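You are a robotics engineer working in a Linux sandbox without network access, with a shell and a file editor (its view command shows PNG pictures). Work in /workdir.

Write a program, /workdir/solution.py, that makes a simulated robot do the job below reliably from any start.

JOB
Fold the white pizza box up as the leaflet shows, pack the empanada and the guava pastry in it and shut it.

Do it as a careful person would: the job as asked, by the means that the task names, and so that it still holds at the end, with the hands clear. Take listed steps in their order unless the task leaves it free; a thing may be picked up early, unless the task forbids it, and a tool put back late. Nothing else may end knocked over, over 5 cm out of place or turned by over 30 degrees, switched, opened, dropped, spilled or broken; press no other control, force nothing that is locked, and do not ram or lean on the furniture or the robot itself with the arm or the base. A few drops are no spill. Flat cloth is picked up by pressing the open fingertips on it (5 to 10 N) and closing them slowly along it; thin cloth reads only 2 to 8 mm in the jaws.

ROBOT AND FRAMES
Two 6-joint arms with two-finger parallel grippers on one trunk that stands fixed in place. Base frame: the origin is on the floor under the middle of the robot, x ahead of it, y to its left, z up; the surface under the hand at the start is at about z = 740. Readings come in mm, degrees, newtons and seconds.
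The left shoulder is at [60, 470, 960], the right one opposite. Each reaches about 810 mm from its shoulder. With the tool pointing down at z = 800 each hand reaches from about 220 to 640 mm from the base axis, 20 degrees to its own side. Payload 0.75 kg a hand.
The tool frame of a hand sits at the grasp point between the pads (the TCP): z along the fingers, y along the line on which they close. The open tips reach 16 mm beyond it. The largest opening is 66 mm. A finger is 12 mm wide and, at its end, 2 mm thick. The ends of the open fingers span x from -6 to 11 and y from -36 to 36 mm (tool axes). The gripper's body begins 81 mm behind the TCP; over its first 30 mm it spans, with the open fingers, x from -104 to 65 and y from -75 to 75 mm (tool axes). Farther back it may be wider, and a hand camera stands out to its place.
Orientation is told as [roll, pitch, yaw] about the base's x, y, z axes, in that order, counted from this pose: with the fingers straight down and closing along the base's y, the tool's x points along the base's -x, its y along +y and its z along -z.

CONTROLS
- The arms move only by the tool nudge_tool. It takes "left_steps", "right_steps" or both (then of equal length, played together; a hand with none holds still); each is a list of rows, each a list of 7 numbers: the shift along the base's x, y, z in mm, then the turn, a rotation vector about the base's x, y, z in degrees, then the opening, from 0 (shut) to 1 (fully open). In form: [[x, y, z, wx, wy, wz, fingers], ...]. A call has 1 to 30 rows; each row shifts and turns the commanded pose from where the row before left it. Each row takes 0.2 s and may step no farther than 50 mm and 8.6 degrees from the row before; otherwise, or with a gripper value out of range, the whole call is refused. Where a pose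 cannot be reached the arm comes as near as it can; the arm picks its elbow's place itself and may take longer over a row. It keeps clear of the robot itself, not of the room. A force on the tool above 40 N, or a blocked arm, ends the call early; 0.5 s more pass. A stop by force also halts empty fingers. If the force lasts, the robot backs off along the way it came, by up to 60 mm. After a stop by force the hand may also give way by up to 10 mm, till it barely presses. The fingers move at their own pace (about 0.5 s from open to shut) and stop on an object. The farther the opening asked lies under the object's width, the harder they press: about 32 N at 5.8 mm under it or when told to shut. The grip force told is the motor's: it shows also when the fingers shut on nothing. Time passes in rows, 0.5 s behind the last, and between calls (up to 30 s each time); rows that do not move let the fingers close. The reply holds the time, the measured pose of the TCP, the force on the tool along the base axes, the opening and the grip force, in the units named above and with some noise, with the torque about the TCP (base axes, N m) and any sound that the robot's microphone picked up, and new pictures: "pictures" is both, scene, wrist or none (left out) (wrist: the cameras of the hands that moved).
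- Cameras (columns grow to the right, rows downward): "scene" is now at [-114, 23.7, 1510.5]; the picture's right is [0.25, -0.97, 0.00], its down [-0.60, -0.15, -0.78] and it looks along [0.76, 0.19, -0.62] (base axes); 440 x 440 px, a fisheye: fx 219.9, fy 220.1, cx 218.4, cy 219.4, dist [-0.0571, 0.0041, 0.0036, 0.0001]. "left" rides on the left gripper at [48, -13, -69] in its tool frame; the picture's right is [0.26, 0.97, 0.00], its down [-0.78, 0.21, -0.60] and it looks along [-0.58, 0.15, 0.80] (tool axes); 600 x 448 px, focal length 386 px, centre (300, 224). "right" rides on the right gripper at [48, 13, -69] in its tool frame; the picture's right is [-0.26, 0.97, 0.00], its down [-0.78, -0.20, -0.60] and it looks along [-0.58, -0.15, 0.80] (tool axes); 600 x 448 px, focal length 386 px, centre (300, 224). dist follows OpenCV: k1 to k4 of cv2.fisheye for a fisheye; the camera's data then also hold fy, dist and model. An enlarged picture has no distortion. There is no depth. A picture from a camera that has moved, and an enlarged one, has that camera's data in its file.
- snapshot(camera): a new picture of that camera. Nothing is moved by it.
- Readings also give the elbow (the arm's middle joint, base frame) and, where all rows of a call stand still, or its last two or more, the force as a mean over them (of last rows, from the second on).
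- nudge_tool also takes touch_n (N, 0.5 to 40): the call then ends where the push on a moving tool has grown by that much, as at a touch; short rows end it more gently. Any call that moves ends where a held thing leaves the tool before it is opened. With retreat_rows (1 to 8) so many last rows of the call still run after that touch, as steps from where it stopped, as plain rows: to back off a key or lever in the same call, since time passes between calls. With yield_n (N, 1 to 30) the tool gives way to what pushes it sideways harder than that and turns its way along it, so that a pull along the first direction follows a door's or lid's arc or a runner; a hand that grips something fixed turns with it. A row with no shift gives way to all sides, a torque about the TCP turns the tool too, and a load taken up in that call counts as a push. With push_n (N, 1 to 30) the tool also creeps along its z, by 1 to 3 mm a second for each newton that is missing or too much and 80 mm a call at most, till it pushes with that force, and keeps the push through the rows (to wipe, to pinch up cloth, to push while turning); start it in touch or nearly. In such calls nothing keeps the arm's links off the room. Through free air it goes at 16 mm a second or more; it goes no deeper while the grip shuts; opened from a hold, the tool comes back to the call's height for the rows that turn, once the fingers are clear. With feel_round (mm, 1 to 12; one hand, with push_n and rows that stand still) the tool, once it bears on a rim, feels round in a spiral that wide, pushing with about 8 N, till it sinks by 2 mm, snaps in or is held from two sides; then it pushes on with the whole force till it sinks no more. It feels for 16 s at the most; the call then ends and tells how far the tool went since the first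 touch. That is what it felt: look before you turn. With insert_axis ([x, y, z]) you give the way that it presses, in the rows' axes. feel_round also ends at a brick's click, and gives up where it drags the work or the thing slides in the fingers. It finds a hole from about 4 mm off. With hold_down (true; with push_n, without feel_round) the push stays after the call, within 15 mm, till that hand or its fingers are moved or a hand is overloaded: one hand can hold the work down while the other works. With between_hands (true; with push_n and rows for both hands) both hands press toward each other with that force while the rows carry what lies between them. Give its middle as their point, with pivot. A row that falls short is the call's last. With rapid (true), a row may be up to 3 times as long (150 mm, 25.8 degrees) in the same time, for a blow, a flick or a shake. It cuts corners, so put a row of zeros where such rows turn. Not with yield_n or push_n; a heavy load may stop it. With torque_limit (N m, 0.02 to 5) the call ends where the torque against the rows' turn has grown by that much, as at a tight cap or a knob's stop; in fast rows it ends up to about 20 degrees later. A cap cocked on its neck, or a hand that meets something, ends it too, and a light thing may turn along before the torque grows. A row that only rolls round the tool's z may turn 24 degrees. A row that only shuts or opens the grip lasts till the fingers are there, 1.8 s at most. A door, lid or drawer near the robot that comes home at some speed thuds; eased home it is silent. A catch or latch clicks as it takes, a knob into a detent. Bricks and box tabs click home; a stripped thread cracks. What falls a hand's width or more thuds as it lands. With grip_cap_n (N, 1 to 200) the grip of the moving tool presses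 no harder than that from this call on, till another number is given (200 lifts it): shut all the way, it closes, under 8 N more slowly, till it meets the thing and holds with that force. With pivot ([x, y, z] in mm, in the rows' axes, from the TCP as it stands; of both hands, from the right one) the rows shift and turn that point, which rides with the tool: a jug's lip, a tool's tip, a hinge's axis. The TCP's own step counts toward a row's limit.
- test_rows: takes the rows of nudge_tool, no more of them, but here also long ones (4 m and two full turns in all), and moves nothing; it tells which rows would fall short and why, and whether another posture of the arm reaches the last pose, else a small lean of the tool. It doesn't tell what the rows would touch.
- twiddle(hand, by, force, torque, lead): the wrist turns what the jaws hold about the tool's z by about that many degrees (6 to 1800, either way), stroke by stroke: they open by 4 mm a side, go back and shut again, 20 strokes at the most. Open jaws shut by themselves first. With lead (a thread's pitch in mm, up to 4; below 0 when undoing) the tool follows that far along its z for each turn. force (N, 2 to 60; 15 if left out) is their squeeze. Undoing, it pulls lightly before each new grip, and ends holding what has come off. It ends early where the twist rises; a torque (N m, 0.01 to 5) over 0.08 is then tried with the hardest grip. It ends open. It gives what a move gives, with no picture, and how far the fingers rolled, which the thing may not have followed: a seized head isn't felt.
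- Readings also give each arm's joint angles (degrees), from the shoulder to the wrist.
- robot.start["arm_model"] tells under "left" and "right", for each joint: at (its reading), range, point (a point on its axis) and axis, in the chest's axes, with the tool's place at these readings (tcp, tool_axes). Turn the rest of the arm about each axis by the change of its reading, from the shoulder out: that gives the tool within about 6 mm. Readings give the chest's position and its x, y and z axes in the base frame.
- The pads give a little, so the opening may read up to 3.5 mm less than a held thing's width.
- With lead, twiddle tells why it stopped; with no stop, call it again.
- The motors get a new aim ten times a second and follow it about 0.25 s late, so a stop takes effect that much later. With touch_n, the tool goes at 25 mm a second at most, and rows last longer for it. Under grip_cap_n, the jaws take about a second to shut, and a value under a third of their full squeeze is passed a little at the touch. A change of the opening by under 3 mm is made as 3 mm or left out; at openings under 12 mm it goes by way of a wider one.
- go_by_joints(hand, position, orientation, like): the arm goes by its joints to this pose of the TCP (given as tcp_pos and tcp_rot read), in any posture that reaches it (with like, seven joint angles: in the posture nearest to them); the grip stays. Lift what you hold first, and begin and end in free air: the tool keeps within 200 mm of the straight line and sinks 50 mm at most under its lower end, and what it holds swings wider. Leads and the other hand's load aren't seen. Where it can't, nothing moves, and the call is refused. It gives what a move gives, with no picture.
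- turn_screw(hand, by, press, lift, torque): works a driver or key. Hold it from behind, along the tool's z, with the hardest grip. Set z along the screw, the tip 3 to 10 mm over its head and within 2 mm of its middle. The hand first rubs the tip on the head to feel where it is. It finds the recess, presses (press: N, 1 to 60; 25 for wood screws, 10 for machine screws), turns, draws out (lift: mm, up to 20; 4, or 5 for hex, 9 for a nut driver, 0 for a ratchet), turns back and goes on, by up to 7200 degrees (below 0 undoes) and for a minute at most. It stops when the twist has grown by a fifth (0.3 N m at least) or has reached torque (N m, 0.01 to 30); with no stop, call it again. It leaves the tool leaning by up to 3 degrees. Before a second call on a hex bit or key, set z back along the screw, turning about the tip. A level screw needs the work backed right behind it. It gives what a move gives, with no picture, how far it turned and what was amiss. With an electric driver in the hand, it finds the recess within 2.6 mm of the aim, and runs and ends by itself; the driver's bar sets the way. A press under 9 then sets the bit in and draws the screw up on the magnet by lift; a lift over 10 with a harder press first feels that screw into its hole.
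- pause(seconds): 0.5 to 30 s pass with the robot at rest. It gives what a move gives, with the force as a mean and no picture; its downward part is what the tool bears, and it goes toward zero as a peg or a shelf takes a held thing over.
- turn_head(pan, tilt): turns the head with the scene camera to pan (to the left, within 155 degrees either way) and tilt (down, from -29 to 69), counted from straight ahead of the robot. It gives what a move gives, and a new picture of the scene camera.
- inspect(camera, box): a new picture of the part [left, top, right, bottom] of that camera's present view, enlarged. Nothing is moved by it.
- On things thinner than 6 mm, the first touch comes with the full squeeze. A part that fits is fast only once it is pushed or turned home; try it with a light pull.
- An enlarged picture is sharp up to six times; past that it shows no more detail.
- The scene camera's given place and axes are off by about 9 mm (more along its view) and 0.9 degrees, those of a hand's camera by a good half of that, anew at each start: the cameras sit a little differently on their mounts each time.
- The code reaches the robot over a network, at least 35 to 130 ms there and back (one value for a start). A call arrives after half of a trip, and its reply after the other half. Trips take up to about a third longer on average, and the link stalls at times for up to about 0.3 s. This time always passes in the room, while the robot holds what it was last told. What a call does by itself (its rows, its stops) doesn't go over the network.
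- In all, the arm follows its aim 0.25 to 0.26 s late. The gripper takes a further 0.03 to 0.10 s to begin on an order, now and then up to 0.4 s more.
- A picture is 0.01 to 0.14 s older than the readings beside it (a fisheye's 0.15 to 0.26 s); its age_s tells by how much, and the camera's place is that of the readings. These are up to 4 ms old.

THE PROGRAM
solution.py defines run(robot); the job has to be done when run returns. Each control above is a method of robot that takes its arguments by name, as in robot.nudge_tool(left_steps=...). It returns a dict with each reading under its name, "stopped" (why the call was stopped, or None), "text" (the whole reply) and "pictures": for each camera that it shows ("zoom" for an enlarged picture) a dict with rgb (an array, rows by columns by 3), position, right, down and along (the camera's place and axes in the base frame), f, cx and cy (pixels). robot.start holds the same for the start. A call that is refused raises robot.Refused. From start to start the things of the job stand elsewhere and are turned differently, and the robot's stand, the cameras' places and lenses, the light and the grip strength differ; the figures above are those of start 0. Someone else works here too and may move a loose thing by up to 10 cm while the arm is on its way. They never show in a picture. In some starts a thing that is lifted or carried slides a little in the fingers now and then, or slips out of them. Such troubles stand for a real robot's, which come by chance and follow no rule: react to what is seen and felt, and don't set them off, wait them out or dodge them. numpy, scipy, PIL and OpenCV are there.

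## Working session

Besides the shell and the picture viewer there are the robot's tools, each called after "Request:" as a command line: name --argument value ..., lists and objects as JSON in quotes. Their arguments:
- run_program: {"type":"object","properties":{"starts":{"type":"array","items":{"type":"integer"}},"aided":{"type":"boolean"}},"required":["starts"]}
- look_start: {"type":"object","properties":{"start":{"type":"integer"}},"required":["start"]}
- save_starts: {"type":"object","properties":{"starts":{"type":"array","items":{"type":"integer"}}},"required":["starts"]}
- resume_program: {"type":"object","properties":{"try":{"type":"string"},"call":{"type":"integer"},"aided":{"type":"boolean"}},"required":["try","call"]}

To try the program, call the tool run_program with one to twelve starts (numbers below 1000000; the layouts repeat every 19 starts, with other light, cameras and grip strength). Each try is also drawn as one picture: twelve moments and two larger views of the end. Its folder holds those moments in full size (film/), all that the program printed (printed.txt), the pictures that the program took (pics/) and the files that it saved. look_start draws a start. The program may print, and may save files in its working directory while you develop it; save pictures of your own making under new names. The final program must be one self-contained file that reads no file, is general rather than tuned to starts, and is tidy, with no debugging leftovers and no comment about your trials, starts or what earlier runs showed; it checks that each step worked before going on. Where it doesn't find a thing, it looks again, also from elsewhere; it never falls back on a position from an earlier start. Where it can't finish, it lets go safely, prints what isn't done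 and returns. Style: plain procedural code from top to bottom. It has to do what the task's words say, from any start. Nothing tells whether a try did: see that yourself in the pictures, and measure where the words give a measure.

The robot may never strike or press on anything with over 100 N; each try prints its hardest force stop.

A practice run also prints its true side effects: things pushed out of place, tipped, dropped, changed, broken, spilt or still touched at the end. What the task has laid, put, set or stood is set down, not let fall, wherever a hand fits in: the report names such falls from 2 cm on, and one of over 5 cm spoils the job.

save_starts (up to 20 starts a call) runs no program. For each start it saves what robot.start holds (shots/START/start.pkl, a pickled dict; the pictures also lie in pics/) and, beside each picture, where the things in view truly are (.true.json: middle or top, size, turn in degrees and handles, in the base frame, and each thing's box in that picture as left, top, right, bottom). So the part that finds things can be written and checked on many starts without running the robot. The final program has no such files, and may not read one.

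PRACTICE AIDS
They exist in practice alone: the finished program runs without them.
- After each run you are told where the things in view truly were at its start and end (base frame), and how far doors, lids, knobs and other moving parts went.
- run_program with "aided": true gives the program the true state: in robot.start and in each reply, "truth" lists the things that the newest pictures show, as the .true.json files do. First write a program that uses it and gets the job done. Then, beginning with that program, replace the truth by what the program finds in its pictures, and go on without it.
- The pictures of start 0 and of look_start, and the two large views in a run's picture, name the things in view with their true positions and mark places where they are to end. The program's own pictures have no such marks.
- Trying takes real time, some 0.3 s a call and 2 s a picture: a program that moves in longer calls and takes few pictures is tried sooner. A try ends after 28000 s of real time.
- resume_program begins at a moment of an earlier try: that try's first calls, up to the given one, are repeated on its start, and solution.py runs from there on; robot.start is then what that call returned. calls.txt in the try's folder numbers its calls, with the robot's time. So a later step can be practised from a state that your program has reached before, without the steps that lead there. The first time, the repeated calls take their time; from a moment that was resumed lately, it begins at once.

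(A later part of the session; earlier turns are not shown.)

```bash
cd /workdir/dev; cat fold.py; cat e6.py; cat mk.sh l.sh; cat m.py
```

```text
def tilted(u,v,roll=0): return aim(np.hypot(u,v),np.degrees(np.arctan2(v,u)),roll)
def stick(h): return tilted(10,25) if h=='right' else tilted(3,-16)
def raised(h,z):
    a=S.arm[h]; p,R=a.goal; low=min((p+R@[3.4,k*33*a.grip,16])[2] for k in(-1,1))
    return (p+[0,0,max(0,TABLE+z-low)],R,a.grip,np.zeros(3),a.tip)
def hold(h,u,v,force,over=70):
    R=stick(h); return [raised(h,over),at((u,v,over),R),at((u,v,22),R),at((u,v,7),R),at((u,v,CARD),R,push=(0,0,-force))]
def blade(bearing,roll,along):
    d=rz(bearing)[:,0]
    def place(r,z,out=0,up=0,lean=12,g=1,side=1):
        R=aim(lean,bearing+180,roll)
        return at(rz(bearing)@[r,along,z],R,g,side*np.sign(R[:,1]@S.B@d),d*out+[0,0,up])
    return place,d
def scoop(h,place,d,edge,f=9):
    go('land',step=10,**{h:[place(edge+9,4),place(edge+9,.5,0,-3)]})
    go('push',n=3,**{h:place(edge,.5,1-f,-2)})
    edge,z0=tip(h)@d,tip(h)[2]
    for z in (6,9,12,14):
        go('tap',n=2,**{h:place(edge,z,-f)})
        if tip(h)[2]>z0+1.6: break
    go('out',n=2,**{h:[place(edge+5,tip(h)[2]+1),place(edge+5,z0,0,-6)]})
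    go('push',n=3,**{h:place(edge-1,z0,-f,-4)})
    return tip(h)@d
def curve(place,hinge):
    def arc(a,r,f=0,g=0,**kw):
        t=np.radians(a); return place(hinge+r*np.cos(t),.5+r*np.sin(t),-f*np.cos(t)-g*np.sin(t),g*np.cos(t),**kw)
    return arc
def fold_side(s):
    place,d=blade(90-90*s,90,35*s)
    go('pre',left=[raised('left',75),place(138,75),place(138,20)],right=hold('right',0,-55,22),step=35,turn=8)
    arc=curve(place,scoop('left',place,d,129)-47.5)
    go('lift',left=[arc(a,47.5,7,3) for a in(15,30,45)],step=4.5)
    go('over',left=[arc(60,40)]+[arc(a,38) for a in(80,100,120,140,155)],step=9,rest=12)
    return place,arc
def carry(place,arc,target):
    go('off',left=[arc(110,38),arc(70,40),arc(35,43)],step=25)
    truth_box()
    def grip(z,g): return place(81.5+.05*z,z,lean=3,g=g,side=0)
    go('pinch',left=[grip(21,.8),grip(21,0)],right=raised('right',70),rest=2)
    start=S.box.copy(); move=np.array(target)-start; way=[grip(22,0)]
    for f in np.linspace(0,1,2+int(abs(move[2])/12))[1:]:
        set_box(start+f*move); way.append(grip(22,0))
    go('carry',left=way+[grip(21,0)],step=15,turn=4)
    go('let',left=[grip(21,.6)]*2+[grip(70,.6)])
def fold_ears(h):
    e=-SIDE[h]
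    for s in(1,-1):
        R=tilted(20 if s>0 else -6,22 if h=='right' else -8)
        def arc(a,z=45,r=35):
            t=np.radians(a); return at((s*(90-r*np.sin(t)),e*(83.5+r*np.cos(t)),z),R,depth=25)
        go('ear',step=35,turn=8,**{h:[raised(h,70),arc(-40,92,42),arc(-40,45,42)]})
        go('ear',step=14,rest=8,**{h:[arc(a) for a in(-10,20,50,75,95,115)]})
        go('off',step=25,**{h:[arc(80),arc(55),arc(50,92)]})
def raise_front():
    place,d=blade(-90,0,0)
    go('pre',right=[raised('right',75),place(195,75),place(195,20)],left=hold('left',0,50,14),step=35,turn=8)
    arc=curve(place,scoop('right',place,d,186,5)-78)
    go('lift',right=[arc(8,78,4,2),arc(18,78,3,2,lean=18),arc(30,76,2,1,lean=28)],step=5)
    go('slide',right=[place(155,45,lean=40),place(130,42,lean=40)],step=10)
    go('up',right=[place(105,38,lean=40),place(87,35,lean=40)],step=10,rest=8)
    go('off',right=[place(125,40,lean=40),place(150,70,lean=40),place(200,70,lean=40)],step=25)
def jaws(outer,inner):
    dv,dz=np.subtract(inner,outer); R=aim(np.degrees(np.arctan2(dz,dv)),90,0)
    return at((0,*outer),R,np.hypot(dv,dz)/66,-1)
def roll_front():
    go('roll',right=[jaws((-185,48),(-153,74)),jaws((-147,50),(-115,76)),jaws((-120,53),(-88,79))],step=15)
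    go('roll',right=[jaws((-96,46),(-63,72))],step=8)
    go('roll',right=[jaws((-89,40),(-54,62)),jaws((-88,34),(-51,52))],n=2,pictures='wrist')
    go('roll',right=[jaws((-88,27),(-53,38)),jaws((-88,22),(-59,27))],n=2)
    go('roll',right=[jaws((-88,20),(-68,22))],n=2,pictures='wrist')
    R=aim(2,90,0)
    go('shut',right=at((0,-83,20),R,0),n=2,rest=5,pictures='wrist')
    go('open',right=[at((0,-83,20),R,.5)]*3+[at((0,-83,75),R,.5)])
def run(robot):
    restore(robot,'025',24)
    truth_box(); shots('')
    carry(*fold_side(-1),[345,115,0])
    truth_box(); shots('')
    go('hold',left=hold('left',0,50,12),right=raised('right',70),step=35,turn=8)
    fold_ears('right')
    go('hold',right=hold('right',0,-40,14),left=raised('left',70),step=35)
    fold_ears('left')
    truth_box(); shots('')
    raise_front(); shots('')
    roll_front()
    truth_box(); shots('')
#!/bin/bash
cd /workdir/dev; cat "$@" > ../solution.py; python3 -m py_compile ../solution.py
#!/bin/bash
r=$(ls -d /workdir/runs/${1}* | tail -1); echo $r; cut -c1-260 $r/log.txt | sed -z 's/\n     >/ >/g'; cat $r/printed.txt | tail -8
import sys,glob
sys.path.insert(0,'/workdir/dev')
from viz import *
import argparse
a=argparse.ArgumentParser(); a.add_argument('run',nargs='?',default='last'); a.add_argument('-p',default='*'); a.add_argument('-c',type=int,default=3); a.add_argument('-w',type=int,default=500); a.add_argument('-a',type=int,default=1); a.add_argument('-b',type=int,default=9999); a.add_argument('-s',type=int,default=1)
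a=a.parse_args()
run=sorted(glob.glob('/workdir/runs/*'))[-1] if a.run=='last' else sorted(glob.glob('/workdir/runs/'+a.run+'*'))[-1]
fs=[f for f in sorted(glob.glob(run+'/pics/*'+a.p+'*.png')) if a.a<=int(os.path.basename(f).split('_')[0])<=a.b][::a.s]
print(run,len(fs))
montage(fs,'/workdir/pics/m.png',a.c,a.w)
```

```bash
cd /workdir/dev; cat see.py; cat cal.py
```

```text
TABLE=740.
CARD=2.9
HALF=[(61,334.5),(72.5,296),(77.5,295.5),(77.5,288),(116.5,273),(116.5,183),(110,170),(101,156.5),(91,146),(85,141.5),(77.5,140),(77.5,134),(81,134),(81,84),(84.5,84),(84.5,138),(117,138),(127.3,118),(127.3,83.5),(129,83.5),(129,-83),(127.3,-83),(127,-123),(116.5,-142),(84.5,-142),(84.5,-83),(82,-83),(82,-134.5),(78.5,-134.5),(75.5,-186),(61.5,-186),(60,-189),(29,-189),(27.5,-186)]
OUTLINE=np.array(HALF+[(-u,v) for u,v in HALF[::-1]])
SLOT=np.array([(26.5,-77),(26.5,-81.5),(63,-81.5),(63,-77)])
def rim(poly,step=4.):
    """Points along a polygon's edges, with the normals that point to the card's side."""
    P,N=[],[]
    for a,b in zip(poly,np.roll(poly,-1,0)):
        L=np.linalg.norm(b-a); t=(b-a)/max(L,1e-6)
        for s in np.arange(2.5,L-2,step) if L>8 else []:
            P.append([*(a+t*s),CARD]); N.append([t[1],-t[0],0])
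    return np.array(P),np.array(N)
RIM_P,RIM_N=(np.vstack(x) for x in zip(rim(OUTLINE),rim(SLOT),rim(SLOT[::-1]*[-1,1])))
RIM_FINE=(abs(abs(RIM_P[:,0])-83)<3)&(abs(RIM_P[:,1])<139)|(abs(RIM_P[:,0])<65)&(abs(RIM_P[:,1]+79)<5)
def placed(box,P):
    return np.asarray(P,float)@rz(box[2]).T+[box[0],box[1],TABLE]
def shifted(c,p,R):
    """The camera after a turn R about its own place and a shift p."""
    return dict(c,position=c['position']+p,right=R@c['right'],down=R@c['down'],along=R@c['along'])
def carried(c,old,new):
    """The camera after the frame that it rides on went from one pose to another."""
    R=new[1]@old[1].T
    return shifted(c,new[0]+R@(c['position']-old[0])-c['position'],R)
HOME_FRAME=(np.zeros(3),np.eye(3))
def take(h,r=None):
    r=r or call('snapshot',camera=h)
    c=carried(r['pictures'][h],read_pose(r,h),HOME_FRAME)
    return dict(c,hand=h,q=ik(h,*read_pose(r,h)))
def true_cam(c,off=None,mount=None):
    if 'hand' not in c:
        m=S.head if mount is None else mount
        return shifted(c,m[:3],rv(m[3:]))
    a=S.arm[c['hand']]; m=a.mount if mount is None else mount
    return carried(shifted(c,m[:3],rv(m[3:])),HOME_FRAME,fk(c['hand'],c['q']+(a.off if off is None else off)))
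def dark_parts(c):
    v=c['rgb'].max(2)
    m=cv2.morphologyEx((v<.36*np.percentile(v,92)).astype(np.uint8),cv2.MORPH_OPEN,np.ones((11,11)))
    return cv2.dilate(m,np.ones((7,7)))
def prepared(c):
    if 'white' not in c:
        b=cv2.GaussianBlur(c['rgb'][...,2].astype(np.float32),(0,0),.8)
        c['white']=b*200/np.percentile(b,92); c['dark']=dark_parts(c)
    return c
def top_view(c,img,xs,ys,z):
    X,Y=np.meshgrid(xs,ys,indexing='ij'); P=np.stack([X,Y,0*X+z],-1)
    uv=project(c,P).astype(np.float32); h,w=img.shape[:2]
    seen=(uv>2).all(-1)&(uv<[w-3,h-3]).all(-1)&((P-c['position'])@c['along']>20)
    return cv2.remap(img,uv[...,0],uv[...,1],cv2.INTER_LINEAR),seen
def match_blank(c,centre,span,yaws):
    """Best place and yaw of the flat blank's outline in a picture, within span of centre."""
    s=3.; n=int((span+350)/s); xs=centre[0]+np.arange(-n,n+1)*s; ys=centre[1]+np.arange(-n,n+1)*s
    white,seen=top_view(c,c['white'],xs,ys,TABLE+CARD); dark,_=top_view(c,c['dark'],xs,ys,TABLE+CARD)
    good=cv2.erode((seen&(dark==0)).astype(np.uint8),np.ones((5,5)))
    white=cv2.GaussianBlur(white,(0,0),1.)
    g=np.stack(np.gradient(white),-1)*good[...,None]; m=np.linalg.norm(g,axis=-1,keepdims=True)
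    g=cv2.GaussianBlur((g*m/(m*m+25)).astype(np.float32),(0,0),1.5)
    best=(-1e9,); k=int(350/s)
    for yaw in yaws:
        T=np.zeros((2*k+1,2*k+1,2),np.float32); ij=np.round((RIM_P[~RIM_FINE]@rz(yaw).T)[:,:2]/s).astype(int)+k
        np.add.at(T,(ij[:,0],ij[:,1]),(RIM_N[~RIM_FINE]@rz(yaw).T)[:,:2])
        score=cv2.matchTemplate(g,T,cv2.TM_CCORR); i,j=np.unravel_index(score.argmax(),score.shape)
        best=max(best,(float(score[i,j]),xs[i+k],ys[j+k],yaw))
    return np.array(best[1:]),best[0]
def find_edges(c,X,N,T,w,img=None,least=10):
    """For model points X (tangent T, brighter toward N) the nearest edge in the picture, within w pixels."""
    uv=project(c,X); t=project(c,X+T)-uv; n=np.c_[t[:,1],-t[:,0]]/(np.linalg.norm(t,axis=1)[:,None]+1e-9)
    n*=np.where(((project(c,X+N)-uv)*n).sum(1)<0,-1,1)[:,None]
    s=np.arange(-w-1,w+1.1,.5); Q=uv[:,None]+n[:,None]*s[None,:,None]; at=[Q[...,1],Q[...,0]]
    v=map_coordinates(c['white'] if img is None else img,at,order=1,cval=np.nan)
    bad=np.isnan(v)|(map_coordinates(c['dark'],at,order=0,cval=1)>0 if img is None else False)
    g=np.where(bad[:,4:]|bad[:,:-4],0,v[:,4:]-v[:,:-4]); s=s[2:-2]; i=np.arange(len(g))
    k=np.clip((g*np.exp(-.5*(s/w)**2)).argmax(1),1,len(s)-2)
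    seen=~bad[:,len(s)//2+2]&((X-c['position'])@c['along']>30)
    off=s[k]+np.clip(.25*(g[i,k-1]-g[i,k+1])/np.minimum(g[i,k-1]-2*g[i,k]+g[i,k+1],-1e-6),-.5,.5)
    return uv+n*off[:,None],n,seen&(g[i,k]>least),seen
def misfit(c,X,uv,n): return ((project(c,X)-uv)*n).sum(1)
def trace_blank(c,box,wide=True,widths=(24,16,10,6,4,3)):
    """Lays the outline on a picture; gives the edge points that agree with it, and their share of those in view."""
    X=placed(box,RIM_P); N=RIM_N@rz(box[2]).T; T=np.cross(N,[0,0,1]); x=np.zeros(6)
    if wide:
        found,_=match_blank(c,box[:2],60,box[2]+np.arange(-10,10.1,2))
        c=carried(c,(placed(found,[0,0,0]),rz(found[2])),(placed(box,[0,0,0]),rz(box[2])))
    for w in widths:
        uv,n,ok,seen=find_edges(shifted(c,x[:3],rv(x[3:])),X,N,T,w); ok&=~RIM_FINE|(w<7)
        x=least_squares(lambda y:np.r_[misfit(shifted(c,y[:3],rv(y[3:])),X[ok],uv[ok],n[ok]),y[:3]/20,y[3:]/4],x,loss='cauchy',f_scale=max(.7,w/6),max_nfev=15).x
    ok&=abs(misfit(shifted(c,x[:3],rv(x[3:])),X,uv,n))<1.5
    return (RIM_P[ok],uv[ok],n[ok]),ok.sum()/max(seen.sum(),150)
def finger_edges():
    X,N,T=[],[],[]
    for s in(-1,1):
        a,b=np.array([-1.53,33*s,16]),np.array([8.29,33*s,16])
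        for p,d,n in((a,b-a,[0,0,1]),(a,[-10.5,2.8*s,-30],[-1,0,0]),(b+[0,2*s,0],[4.5,9.4*s,-22],[.3,s,.5])):
            for f in np.linspace(.15,.9,12): X.append(p+f*np.array(d)); N.append(n); T.append(np.array(d)/np.linalg.norm(d))
    return np.array(X),np.array(N,float),np.array(T)
def fit_mount(views):
    """How a hand's camera sits on its mount, from the open fingers, which stand still in all its pictures."""
    c=views[0]; X,N,T=finger_edges()
    img=cv2.GaussianBlur(np.mean([v['rgb'].mean(2) for v in views],0).astype(np.float32),(0,0),.8)
    img=np.sqrt(img/np.percentile(img,90))*200; best=None
    for z in(-8,0,8):
        x=np.array([0,0,z,0,0,0.])
        for w in(60,45,30,18,10,5,3):
            uv,n,ok,_=find_edges(shifted(c,x[:3],rv(x[3:])),X,N,T,w,img,8)
            x=least_squares(lambda y:np.r_[misfit(shifted(c,y[:3],rv(y[3:])),X[ok],uv[ok],n[ok]),y[:3]/8,y[3:]/.6*(1+w/4)],x,loss='soft_l1',f_scale=max(.5,w/10)).x
        good=(ok&(abs(misfit(shifted(c,x[:3],rv(x[3:])),X,uv,n))<1)).mean()
        if best is None or good>best[1]: best=(x,good)
        if good>.9: break
    return best
TYPICAL=np.array([40,22,95,5,62,-20.])
def adjust(views):
    """Joint offsets, camera mounts and the blank's place that explain all traced outlines at once."""
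    hands=list(SIDE); X=finger_edges()[0][[0,11,36,47]]
    def unpack(x): return x[:3],x[3:9],{h:(x[9+12*i:15+12*i],x[15+12*i:21+12*i]) for i,h in enumerate(hands)}
    def tips(c,m): return (X-c['position']-m[:3])@rv(m[3:])
    first={v['hand']:v for v in views if 'hand' in v}
    def residuals(x):
        box,head,arms=unpack(x); out=[head[:3]/7,head[3:]/.7]
        for v in views:
            cam=true_cam(v,*arms[v['hand']]) if 'hand' in v else true_cam(v,mount=head)
            P,uv,n=v['edges']; out.append(misfit(cam,placed(box,P),uv,n)*.3)
        for h,(off,m) in arms.items():
            out+=[off/[2,1.5,2,4,3,4.],m[3:]/.35,jac(h,TYPICAL)[:3]@np.radians(off)/4]
            out.append((tips(first[h],m)-tips(first[h],S.arm[h].by_fingers)).ravel()/.25 if h in first else m[:3])
        return np.concatenate(out)
    x=least_squares(residuals,np.r_[S.box,S.head,*[np.r_[S.arm[h].off,S.arm[h].mount] for h in hands]],max_nfev=12)
    S.box,S.head,arms=unpack(x.x)
    for h in hands: S.arm[h].off,S.arm[h].mount=arms[h]
    return np.sqrt(np.mean(x.fun**2))/.3
def upright(lean,toward,roll): return rv(rz(toward)@[0,-lean,0])@rz(roll)@DOWN
def set_box(box):
    S.box=np.array(box,float); S.c=placed(S.box,[0,0,0]); S.B=rz(S.box[2])
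def free(p,R,g=1.): return (np.array(p,float),R,g,np.zeros(3),np.zeros(3))
def view_pose(h,P,R,d):
    s=SIDE[h]; p=P-R@(np.array([-.58,-.15*s,.8])*d+[48,13*s,-69]); home=np.array([60,-470*s,0])
    while reach(h,p,R)>555: p=p+5*np.r_[(home-p)[:2],0]/np.linalg.norm((home-p)[:2])
    return free(p,R)
def calibrate():
    set_box([380,90,0]); S.head=np.zeros(6)
    for h,s in SIDE.items(): jump(h,[300,-430*s,1000],rz(50*s)@DOWN)
    head(10,55)
    sc=prepared(zoom([380,70,TABLE],95))
    box,score=match_blank(sc,(380,90),220,np.arange(-60,61,3)); set_box(box)
    sc['edges'],share=trace_blank(sc,S.box); views=[sc]; log('blank',box,score,share)
    for i,(lean,toward,roll,d,v) in enumerate(((5,90,75,330,0),(12,150,35,270,-10),(15,20,110,280,20))):
        r=go(pictures='wrist',step=40,turn=7.5,rest=1,**{h:view_pose(h,W(0,50-s*(70+v),0),upright(lean,toward*s,roll*s),d) for h,s in SIDE.items()})
        for h,a in S.arm.items():
            v=prepared(take(h,r)); views.append(v)
            if i!=1: a.mount,good=fit_mount([v for v in views if v.get('hand')==h]); a.by_fingers=a.mount; log(h,'mount',a.mount,good)
            v['edges'],v['share']=trace_blank(true_cam(v),S.box,i==0,(24,16,10,6,4,3)); log(h,'%.2f'%v['share'],len(v['edges'][0]))
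            a.goal=fk(h,ik(h,*a.goal)-a.off)
        rms=adjust([v for v in views if v.get('share',1)>.7]); set_box(S.box)
        for h,a in S.arm.items(): a.goal=fk(h,ik(h,*a.goal)+a.off); log(h,a.off,a.mount)
        log('rms',rms,S.box,S.head)
```

```bash
cd /workdir; ls; ls runs | tail -30; ls pics | head -50; cat dev/dry.py; cat dev/viz.py; dev/l.sh 026
```

```text
__pycache__
dev
pics
runs
shots
solution.py
start0
tools_dump.py
002_start0
003_start9
004_start8
005_start8
006_start12
007_start12
008_start0
009_start0
010_start9
011_start9
012_start9
013_start9
014_start9
015_start9
016_start9
017_start9
018_start9
019_start9
020_start9
021_start9
022_start9
023_start9
024_start9
025_start9
026_start9
all_scene.png
m.png
"""usage: dry.py [stand_x] ; runs solution.py's dry(robot) with a fake robot and reports reach, joints and clearances"""
import sys,numpy as np,importlib.util,os
from scipy.spatial import cKDTree
os.chdir('/tmp')
spec=importlib.util.spec_from_file_location('sol','/workdir/solution.py'); M=importlib.util.module_from_spec(spec); spec.loader.exec_module(M)
S=M.S; STAND=float(sys.argv[1]) if len(sys.argv)>1 else 515
def box(x,y,z,s=9):
    g=[np.linspace(a,b,max(2,int((b-a)/s)+1)) for a,b in(x,y,z)]
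    P=np.stack(np.meshgrid(*g),-1).reshape(-1,3)
    return P[((P==P.min(0))|(P==P.max(0))).any(1)]
def hand(h,g):
    s=M.SIDE[h]; w=33*g; F=[]
    for k in(-1,1):
        for z,x0,x1,t in((16,-1.5,8.3,2),(5,-5,10,6.5),(-6,-9,13,11),(-20,-14,15,17),(-40,-20,18,26),(-60,-25,20,35),(-80,-28,20,42)):
            F+=[(x,k*(w+y),z) for x in(x0,(x0+x1)/2,x1) for y in(0,t/2,t)]
    return np.vstack([F,box((-35,25),(-52,52),(-111,-81)),box((-104,-58),(-21,21),(-125,-88)),box((-60,-30),(-12,12),(-135,-110)),box((36,65),(13*s-12,13*s+12),(-100,-62)),box((-30,30),(-30,30),(-215,-111),14)])
def cloud(h,p,R,g):
    q=M.ik(h,p,R); P=M.chain(h,q)[0]
    ring=np.vstack([np.eye(3),-np.eye(3)])*28
    arm=(np.linspace(P[2],P[3],12)[:,None]+ring).reshape(-1,3)
    return np.vstack([hand(h,g)@R.T+p,arm]),q
T=[0]
def check(tag,way):
    n=len(next(iter(way.values()))); rep={h:dict(reach=0,plate=999,stand=999,low=999,q=[]) for h in way}; gap=999
    for i in range(n):
        C={}
        for h,a in S.arm.items():
            p,R,g=way[h][i][:3] if h in way else (*a.goal,a.grip)
            C[h],q=cloud(h,p,R,g)
            if h in way:
                r=rep[h]; P=C[h]; r['reach']=max(r['reach'],M.reach(h,p,R)); r['q'].append(q)
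                r['plate']=min(r['plate'],np.hypot(np.maximum(P[:,0]-184,0),np.maximum(P[:,2]-833,0)).min())
                k=P[:,2]<1015; r['stand']=min(r['stand'],(STAND+.3*(P[k,2]-740)-P[k,0]).min() if k.any() else 999)
                r['low']=min(r['low'],P[126:,2].min()-740)
        gap=min(gap,cKDTree(C['left']).query(C['right'])[0].min())
    out=f'{T[0]:5.1f} {tag:7s} n{n:<3d} gap{gap:4.0f}{"!" if gap<15 else " "}'
    for h,r in rep.items():
        q=np.array(r['q']); bad=(abs(np.diff(q,axis=0)).max() if n>1 else 0)>25 or abs(q[:,5]).max()>170 or abs(q[:,3]).max()>170 or q[:,4].max()>125 or q[:,4].min()<12
        out+=f" | {h[0]} r{r['reach']:.0f}{'!' if r['reach']>592 else ''} pl{r['plate']:.0f}{'!' if r['plate']<6 else ''} st{r['stand']:.0f}{'!' if r['stand']<6 else ''} lo{r['low']:.0f} q{np.round(q[-1]).astype(int)}{'!' if bad else ''}"
    if '!' in out or len(sys.argv)>2: print(out)
M.DRY=check; M.log=lambda *a:None; M.save=lambda *a:None; M.show=lambda *a:None; M.angles=lambda r:None
def call(name,**kw):
    S.n+=1
    if name=='nudge_tool': T[0]+=.6+.2*len(kw.get('left_steps') or kw['right_steps'])
    for h,a in S.arm.items(): a.q=M.ik(h,*a.goal)-a.off
    return dict(stopped=None,text='')
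M.call=call; M.truth_box=lambda *a,**k:None; M.shots=lambda *a:None
M.run(type('R',(),{'start':{}})); print('time',T[0])
import json,pickle,glob,os
import numpy as np, cv2
from PIL import Image, ImageDraw
def load(png):
    c=json.load(open(png[:-4]+'.json'))
    c={k:(np.array(v) if isinstance(v,list) else v) for k,v in c.items()}
    c['rgb']=np.array(Image.open(png).convert('RGB'))
    return c
def project(c,P):
    d=np.asarray(P,float)-c['position']
    x,y,z=d@c['right'],d@c['down'],d@c['along']
    if c.get('model')=='fisheye':
        r=np.hypot(x,y)+1e-9; th=np.arctan2(r,z); k=c['dist']
        td=th*(1+k[0]*th**2+k[1]*th**4+k[2]*th**6+k[3]*th**8)
        return np.stack([c['cx']+c['f']*td*x/r,c['cy']+c['fy']*td*y/r],-1)
    z=np.maximum(z,1e-3)
    return np.stack([c['cx']+c['f']*x/z,c['cy']+c['f']*y/z],-1)
def top(c,x0,x1,y0,y1,s,z=742):
    xs=np.arange(x1,x0,-s); ys=np.arange(y1,y0,-s)
    X,Y=np.meshgrid(xs,ys,indexing='ij')
    uv=project(c,np.stack([X,Y,np.full_like(X,z,dtype=float)],-1)).astype(np.float32)
    return cv2.remap(c['rgb'],uv[...,0],uv[...,1],cv2.INTER_CUBIC)
def montage(fs,out,cols=3,w=640,labels=None):
    ims=[Image.open(f).convert('RGB') if isinstance(f,str) else Image.fromarray(f) for f in fs]
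    ims=[im.resize((w,int(im.height*w/im.width)),Image.LANCZOS) for im in ims]
    h=max(i.height for i in ims)
    W=Image.new('RGB',(w*cols,h*((len(ims)+cols-1)//cols)))
    d=ImageDraw.Draw(W)
    for i,im in enumerate(ims):
        W.paste(im,((i%cols)*w,(i//cols)*h))
        t=labels[i] if labels else (os.path.basename(fs[i]) if isinstance(fs[i],str) else str(i))
        d.rectangle([(i%cols)*w,(i//cols)*h,(i%cols)*w+7*len(t)+4,(i//cols)*h+12],fill=(0,0,0))
        d.text(((i%cols)*w+2,(i//cols)*h),t,fill=(255,255,0))
    W.save(out)
/workdir/runs/026_start9
TRUE [399.6 151.4   0.1] 5 > box (404, 148, 742, 0.0, 0) RS=75.5 RBE=-0.8 RFE=-0.8 WT=0.8
27 pre l at -136.7,34.8,21.1 err 1.3,-0.2,1.1 F 0,1,3 w66 r340 
27 pre r at -1.0,-56.6,1.5 err -1.0,-1.6,-1.4 F -1,-3,20 w0 r566  > box (404, 148, 741, 0.0, 0) RS=75.4 RBE=-0.8 RFE=-0.8 WT=0.8
28 land l at -138.8,36.6,0.8 err -0.8,1.6,0.3 F -1,3,16 w66 r337  > box (404, 148, 741, 0.0, 0) RS=75.4 RBE=-0.8 RFE=-0.8 WT=0.8
29 push l at -130.8,35.0,0.8 err -1.8,0.0,0.3 F -17,10,11 w66 r343  > box (405, 148, 741, 0.0, 0) RS=75.4 RBE=-0.8 RFE=-0.8 WT=0.8
30 tap l at -128.6,35.9,4.3 err 2.2,0.9,-1.7 F -0,-5,-9 w66 r344  > box (406, 148, 741, -1.0, 0) LS=3.9 RS=75.4 RBE=-0.8 RFE=-0.8 WT=0.8
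31 out l at -136.7,36.0,0.8 err -0.9,1.0,-0.1 F -1,-0,19 w66 r339  > box (406, 148, 741, -1.0, 0) LS=1.0 RS=75.3 RBE=-0.8 RFE=-0.8 WT=0.8
32 push l at -127.1,35.7,1.6 err 2.7,0.7,0.8 F -11,5,2 w66 r343  > box (408, 148, 741, -2.0, 0) LS=0.9 RS=75.3 RBE=-0.8 RFE=-0.8 WT=0.8
33 lift l at -105.4,33.4,37.1 err 7.8,-1.6,3.0 F -2,2,-7 w66 r356  > box (409, 147, 741, -2.0, 0) RS=75.3 RBE=-0.8 RFE=-0.8 WT=0.8
34 over l at -42.7,32.3,16.3 err 2.5,-2.7,-0.2 F -5,3,2 w66 r400  > box (409, 147, 741, -2.0, 0) RS=75.3 RBE=-0.8 RFE=-0.8 WT=0.8
35 off l at -115.8,36.9,21.0 err -0.9,1.9,-4.2 F 3,-2,2 w66 r352  > box (409, 147, 741, -2.0, 0) RS=75.3 RBE=-0.8 RFE=-0.8 WT=0.8
TRUE [404.6 150.4  -2. ] 5
37 pinch l at -81.3,33.8,21.9 err 1.2,-1.2,0.9 F -2,4,3 w0 r377 
37 pinch r at -0.6,-55.5,64.7 err 2.5,-1.3,-5.3 F 2,2,-5 w0 r567  > box (406, 143, 741, -3.0, 0) RS=75.2 RBE=-0.8 RFE=-0.8 WT=0.8
38 carry l at -82.2,35.7,18.9 err 0.4,0.7,-2.1 F 0,2,3 w0 r370  > box (406, 143, 741, -3.0, 0) RS=75.2 RBE=-0.8 RFE=-0.8 WT=0.8
39 let l at -84.5,33.3,68.5 err 0.5,-1.7,-1.5 F 1,2,-5 w40 r375  > box (406, 143, 741, -3.0, 0) RS=75.2 RBE=-0.8 RFE=-0.8 WT=0.8
TRUE [401.4 146.2  -2.3] 5 > box (406, 143, 741, -3.0, 0) RS=75.2 RBE=-0.8 RFE=-0.8 WT=0.8
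42 hold l at -0.9,51.2,3.4 err -0.9,1.2,0.5 F -2,4,24 w0 r400 
42 hold r at 0.7,-49.2,68.3 err 0.4,0.7,-1.7 F 1,1,-1 w0 r568  > box (406, 143, 741, -3.0, 0) RS=75.2 RBE=-0.8 RFE=-0.8 WT=0.8
43 ear r at 117.6,-115.2,48.5 err 0.6,0.4,3.5 F 2,3,3 w0 r579  > box (407, 143, 741, -3.0, 0) RS=75.2 RBE=-0.8 RFE=-0.8 WT=0.8
44 ear r at 84.2,-83.0,55.1 err 25.9,-14.3,10.1 F -2,-20,9 w0 r584  > box (412, 147, 742, 0.0, 0) RS=103.2 LBE=0.7 RBE=-0.8 RFE=14.5 BW=0.6 FW=-2.0 WT=0.8 IW=1.3
45 off r at 67.4,-105.5,88.7 err 4.2,0.5,-3.3 F 0,-0,-5 w0 r558  > box (407, 143, 741, -3.0, 0) RS=77.0 LBE=1.4 RBE=-1.0 RFE=0.8 IW=1.2
46 ear r at -117.6,-116.7,44.3 err -0.6,-1.0,-0.7 F -1,-6,1 w0 r494  > box (407, 143, 741, -3.0, 0) RS=75.4 LBE=1.4 RBE=-1.0 RFE=0.8 IW=1.2
47 ear r at -57.6,-67.1,47.9 err 0.7,1.6,2.9 F -5,-10,3 w0 r565  > box (407, 143, 741, -3.0, 0) RS=75.4 LBE=1.4 RBE=-1.0 RFE=0.8 IW=1.2
48 off r at -62.7,-107.8,86.9 err 0.5,-1.9,-5.1 F 2,4,-5 w0 r532  > box (407, 143, 741, -3.0, 0) RS=75.4 LBE=1.4 RBE=-1.0 RFE=0.8 IW=1.2
49 hold l at 1.2,50.2,65.1 err 1.2,0.2,-4.9 F 3,-2,-3 w0 r406 
49 hold r at -0.1,-41.2,1.4 err -0.1,-1.2,-1.5 F -8,-15,21 w0 r574  > box (406, 145, 741, -3.0, 0) RS=75.4 LBE=1.3 RBE=-1.0 RFE=0.8 IW=1.1
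50 ear l at 118.0,116.0,44.5 err 1.0,0.4,-0.5 F 0,0,3 w0 r444  > box (406, 145, 741, -3.0, 0) RS=75.4 LBE=1.3 RBE=-1.0 RFE=0.8 IW=1.1
51 ear l at 63.8,67.4,49.6 err 5.5,-1.3,4.6 F -4,5,4 w0 r413  > box (406, 145, 741, -3.0, 0) RS=121.6 LBE=1.1 RBE=1.4 LFE=1.2 RFE=-1.2 FW=1.1 WT=-0.6 IW=0.9
52 off l at 64.5,105.4,90.8 err 1.3,-0.6,-1.2 F -2,1,-6 w0 r401  > box (405, 145, 741, -2.0, 0) RS=76.7 LBE=1.1 RBE=0.6 LFE=1.2 RFE=-1.2 FW=1.0 WT=-0.6 IW=0.9
53 ear l at -117.9,116.7,44.1 err -0.9,1.0,-0.9 F 2,-1,4 w0 r309  > box (405, 145, 741, -2.0, 0) RS=75.4 LBE=1.1 RBE=0.6 LFE=1.2 RFE=-1.2 FW=1.0 WT=-0.6 IW=0.9
54 ear l at -57.4,67.4,44.5 err 0.8,-1.3,-0.5 F -7,5,2 w0 r387  > box (405, 145, 741, -2.0, 0) RS=75.4 LBE=1.1 RBE=0.6 LFE=1.2 RFE=-1.2 FW=1.0 WT=-0.6 IW=0.9
55 off l at -61.9,105.4,90.6 err 1.3,-0.6,-1.4 F -1,-1,-6 w0 r367  > box (405, 145, 741, -2.0, 0) RS=75.4 LBE=1.1 RBE=0.6 LFE=1.2 RFE=-1.2 FW=1.0 WT=-0.6 IW=0.9
TRUE [400.6 148.4  -2. ] 5 > box (405, 145, 741, -2.0, 0) RS=75.4 LBE=1.1 RBE=0.6 LFE=1.2 RFE=-1.2 FW=1.0 WT=-0.6 IW=0.9
58 pre l at -1.7,51.1,3.0 err -1.7,1.1,0.1 F 0,3,31 w0 r397 
58 pre r at 0.8,-195.1,21.8 err 0.8,-0.1,1.8 F -4,-6,2 w66 r532  > box (404, 142, 741, -2.0, 0) RS=75.3 LBE=1.1 RBE=0.6 LFE=1.1 RFE=-1.2 FW=0.8 WT=-0.6 IW=0.9
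59 land r at -0.7,-196.3,-1.9 err -0.7,-1.3,-2.4 F 2,2,9 w66 r531  > box (404, 142, 741, -2.0, 0) RS=75.3 LBE=1.1 RBE=0.6 LFE=1.1 RFE=-1.2 FW=0.8 WT=-0.6 IW=0.9
60 push r at -1.8,-188.8,-1.7 err -1.8,-2.8,-2.2 F -11,-22,5 w66 r538  > box (404, 142, 741, -2.0, 0) RS=75.3 LBE=1.1 RBE=0.6 LFE=1.1 RFE=-1.2 FW=0.5 WT=-0.6 IW=0.7
61 tap r at -2.3,-189.2,1.7 err -2.3,-0.4,-4.3 F 12,10,-5 w66 r537  > box (404, 142, 741, -2.0, 0) RS=75.3 LBE=1.1 RBE=0.6 LFE=1.1 RFE=-1.2 FW=2.1 WT=0.5 IW=0.7
62 out r at -1.6,-193.0,-2.0 err -1.6,0.9,-0.2 F -1,1,13 w66 r532  > box (404, 142, 741, -2.0, 0) RS=75.3 LBE=1.1 RBE=0.6 LFE=1.1 RFE=-1.2 FW=1.0 WT=0.5 IW=0.7
63 push r at -1.0,-188.6,-1.8 err -1.0,-0.8,-0.0 F -6,-16,8 w66 r538  > box (404, 142, 741, -2.0, 0) RS=75.3 LBE=1.1 RBE=0.6 LFE=1.1 RFE=-1.2 FW=1.0 WT=0.5 IW=0.7
64 lift r at -1.5,-178.0,30.7 err -1.5,-1.6,-7.8 F 9,9,-7 w66 r500  > box (404, 142, 741, -2.0, 0) RS=75.3 LBE=1.1 RBE=0.6 LFE=1.1 RFE=-1.2 FW=2.3 WT=23.3 IW=13.4
65 slide r at 1.7,-129.9,44.6 err 1.7,0.1,2.6 F -9,-10,3 w66 r504  > box (404, 142, 741, -2.0, 0) RS=75.3 LBE=1.1 RBE=0.6 LFE=1.1 RFE=-1.1 FW=2.2 WT=87.2 IW=11.5
66 up r at 0.8,-84.5,38.7 err 0.8,2.5,3.7 F -8,-10,1 w66 r538  > box (404, 142, 741, -2.0, 0) RS=75.3 LBE=1.1 RBE=0.5 LFE=1.1 RFE=-1.1 FW=1.0 WT=61.0 IW=1.0
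67 off r at 1.2,-199.0,67.6 err 1.2,1.0,-2.4 F 8,9,-3 w66 r455  > box (404, 142, 741, -2.0, 0) RS=75.3 LBE=1.1 RBE=0.5 LFE=1.1 RFE=-1.1 FW=1.0 WT=61.0 IW=1.0 > box (404, 142, 741, -2.0, 0) RS=75.3 LBE=1.1 RBE=0.5 LFE=1.1 RFE=-1.1 FW=1.0 WT=61.0 IW=1.0
69 roll r at 0.8,-118.0,55.9 err 0.8,2.0,2.9 F -7,-9,3 w41 r508  > box (404, 142, 741, -2.0, 0) RS=75.3 LBE=1.0 RBE=0.5 LFE=1.1 RFE=-1.1 FW=1.0 WT=61.0 IW=1.0
70 roll r at 1.5,-94.0,49.1 err 1.5,2.0,3.1 F -9,-10,3 w41 r528  > box (404, 142, 741, -2.0, 0) RS=75.3 LBE=1.0 RBE=0.5 LFE=1.1 RFE=-1.1 FW=1.0 WT=61.0 IW=1.0
71 roll r at 0.8,-86.3,36.6 err 0.8,1.7,2.6 F -10,-14,2 w41 r567  > box (404, 142, 741, -2.0, 0) RS=75.3 LBE=1.0 RBE=0.5 LFE=1.1 RFE=-1.1 FW=1.0 WT=61.0 IW=0.9
72 roll r at -3.3,-93.9,24.1 err -3.3,-5.9,2.1 F -10,-16,2 w29 r602  > box (404, 142, 741, -2.0, 0) RS=75.3 LBE=1.0 RBE=0.5 LFE=1.1 RFE=-1.0 FW=1.0 WT=61.0 IW=0.9
   text: ['right hand out of reach, approached as far as the arm can: row 1 (row 1: joint 2 at its end (1 is at the shoulder); short by 4.0 mm and 2.0 degrees)']
73 roll r at -5.5,-92.8,13.4 err 0.0,0.0,0.0 F 6,10,-0 w20 r602  > box (404, 142, 741, -2.0, 0) RS=75.3 LBE=1.0 RBE=0.5 LFE=1.1 RFE=-1.0 FW=1.0 WT=61.0 IW=0.9
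   text: ['right hand out of reach, approached as far as the arm can: row 1 (row 1: joint 2 at its end (1 is at the shoulder); short by 4.0 mm and 2.0 degrees)']
74 shut r at -7.6,-87.6,17.0 err 0.0,0.0,0.0 F 5,6,0 w0 r602  > box (404, 141, 741, -2.0, 0) RS=75.3 LBE=1.0 RBE=0.5 LFE=1.1 RFE=-1.0 FW=1.0 WT=61.0 IW=0.9
   text: ['right hand out of reach, approached as far as the arm can: row 1 (row 1: joint 2 at its end (1 is at the shoulder); short by 6.0 mm and 3.0 degrees)']
75 open r at -12.6,-98.6,12.1 err 0.0,0.0,0.0 F -2,-3,-1 w33 r602  > box (404, 141, 741, -2.0, 0) RS=75.3 LBE=1.0 RBE=0.5 LFE=1.1 RFE=-1.0 FW=1.0 WT=61.0 IW=0.9
TRUE [399.6 144.4  -2. ] 5 > box (404, 141, 741, -2.0, 0) RS=75.3 LBE=1.0 RBE=0.5 LFE=1.1 RFE=-1.0 FW=1.0 WT=61.0 IW=0.9
```

View /workdir/start0/pics/000_scene.png

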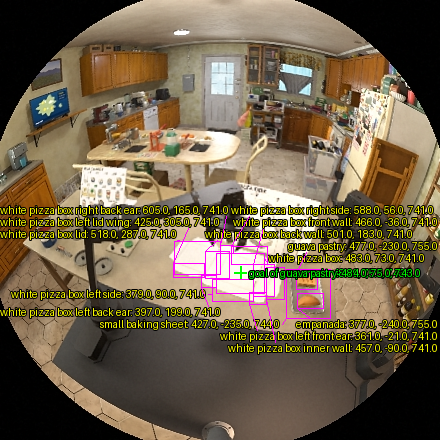

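```bash
cd /workdir; ls runs/002_start0 runs/002_start0/pics | head -60; ls runs/026_start9 runs/026_start9/pics runs/026_start9/film; cat runs/026_start9/calls.txt | tail -30 | cut -c1-200
```

```text
runs/002_start0:
calls.txt
film
film.png
pics
printed.txt
solution.py

runs/002_start0/pics:
000_left.json
000_left.png
000_right.json
000_right.png
000_scene.json
000_scene.png
002_scene.json
002_scene.png
003_zoom.json
003_zoom.png
004_zoom.json
004_zoom.png
005_zoom.json
005_zoom.png
006_zoom.json
006_zoom.png
007_zoom.json
007_zoom.png
008_zoom.json
008_zoom.png
runs/026_start9:
calls.txt
film
film.png
log.txt
pics
printed.txt
solution.py
st_25.pkl
st_26.pkl
st_27.pkl
st_28.pkl
st_29.pkl
st_30.pkl
st_31.pkl
st_32.pkl
st_33.pkl
st_34.pkl
st_35.pkl
st_36.pkl
st_37.pkl
st_38.pkl
st_39.pkl
st_40.pkl
st_41.pkl
st_42.pkl
st_43.pkl
st_44.pkl
st_45.pkl
st_46.pkl
st_47.pkl
st_48.pkl
st_49.pkl
st_50.pkl
st_51.pkl
st_52.pkl
st_53.pkl
st_54.pkl
st_55.pkl
st_56.pkl
st_57.pkl
st_58.pkl
st_59.pkl
st_60.pkl
st_61.pkl
st_62.pkl
st_63.pkl
st_64.pkl
st_65.pkl
st_66.pkl
st_67.pkl
st_68.pkl
st_69.pkl
st_70.pkl
st_71.pkl
st_72.pkl
st_73.pkl
st_74.pkl
st_75.pkl
st_76.pkl
st_77.pkl

runs/026_start9/film:
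00_35s.png
01_47s.png
02_54s.png
03_65s.png
04_73s.png
05_79s.png
06_91s.png
07_103s.png
08_111s.png
09_124s.png
10_140s.png
11_140s.png

runs/026_start9/pics:
037_scene.json
037_scene.png
038_zoom.json
038_zoom.png
051_scene.json
051_scene.png
056_scene.json
056_scene.png
057_zoom.json
057_zoom.png
078_scene.json
078_scene.png
079_zoom.json
079_zoom.png
092_zoom.json
092_zoom.png
096_right.json
096_right.png
098_right.json
098_right.png
099_right.json
099_right.png
102_scene.json
102_scene.png
103_zoom.json
103_zoom.png
48 92.5 s nudge_tool
49 95.0 s nudge_tool
50 97.0 s nudge_tool
51 101.2 s nudge_tool
52 102.6 s nudge_tool
53 105.0 s nudge_tool
54 109.3 s nudge_tool
55 110.7 s nudge_tool
56 110.8 s snapshot
57 110.9 s inspect
58 113.8 s nudge_tool
59 115.0 s nudge_tool
60 116.2 s nudge_tool
61 117.2 s nudge_tool
62 118.6 s nudge_tool
63 120.1 s nudge_tool
64 122.7 s nudge_tool
65 124.5 s nudge_tool
66 127.7 s nudge_tool
67 129.6 s nudge_tool
68 129.7 s inspect
69 131.9 s nudge_tool
70 133.3 s nudge_tool
71 134.7 s nudge_tool
72 136.1 s nudge_tool
73 137.5 s nudge_tool
74 138.5 s nudge_tool
75 139.8 s nudge_tool
76 139.9 s snapshot
77 140.1 s inspect
```

```bash
cd /workdir; python3 dev/m.py 002 -p zoom -c 3 -w 520
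```

```text
/workdir/runs/002_start0 6
```

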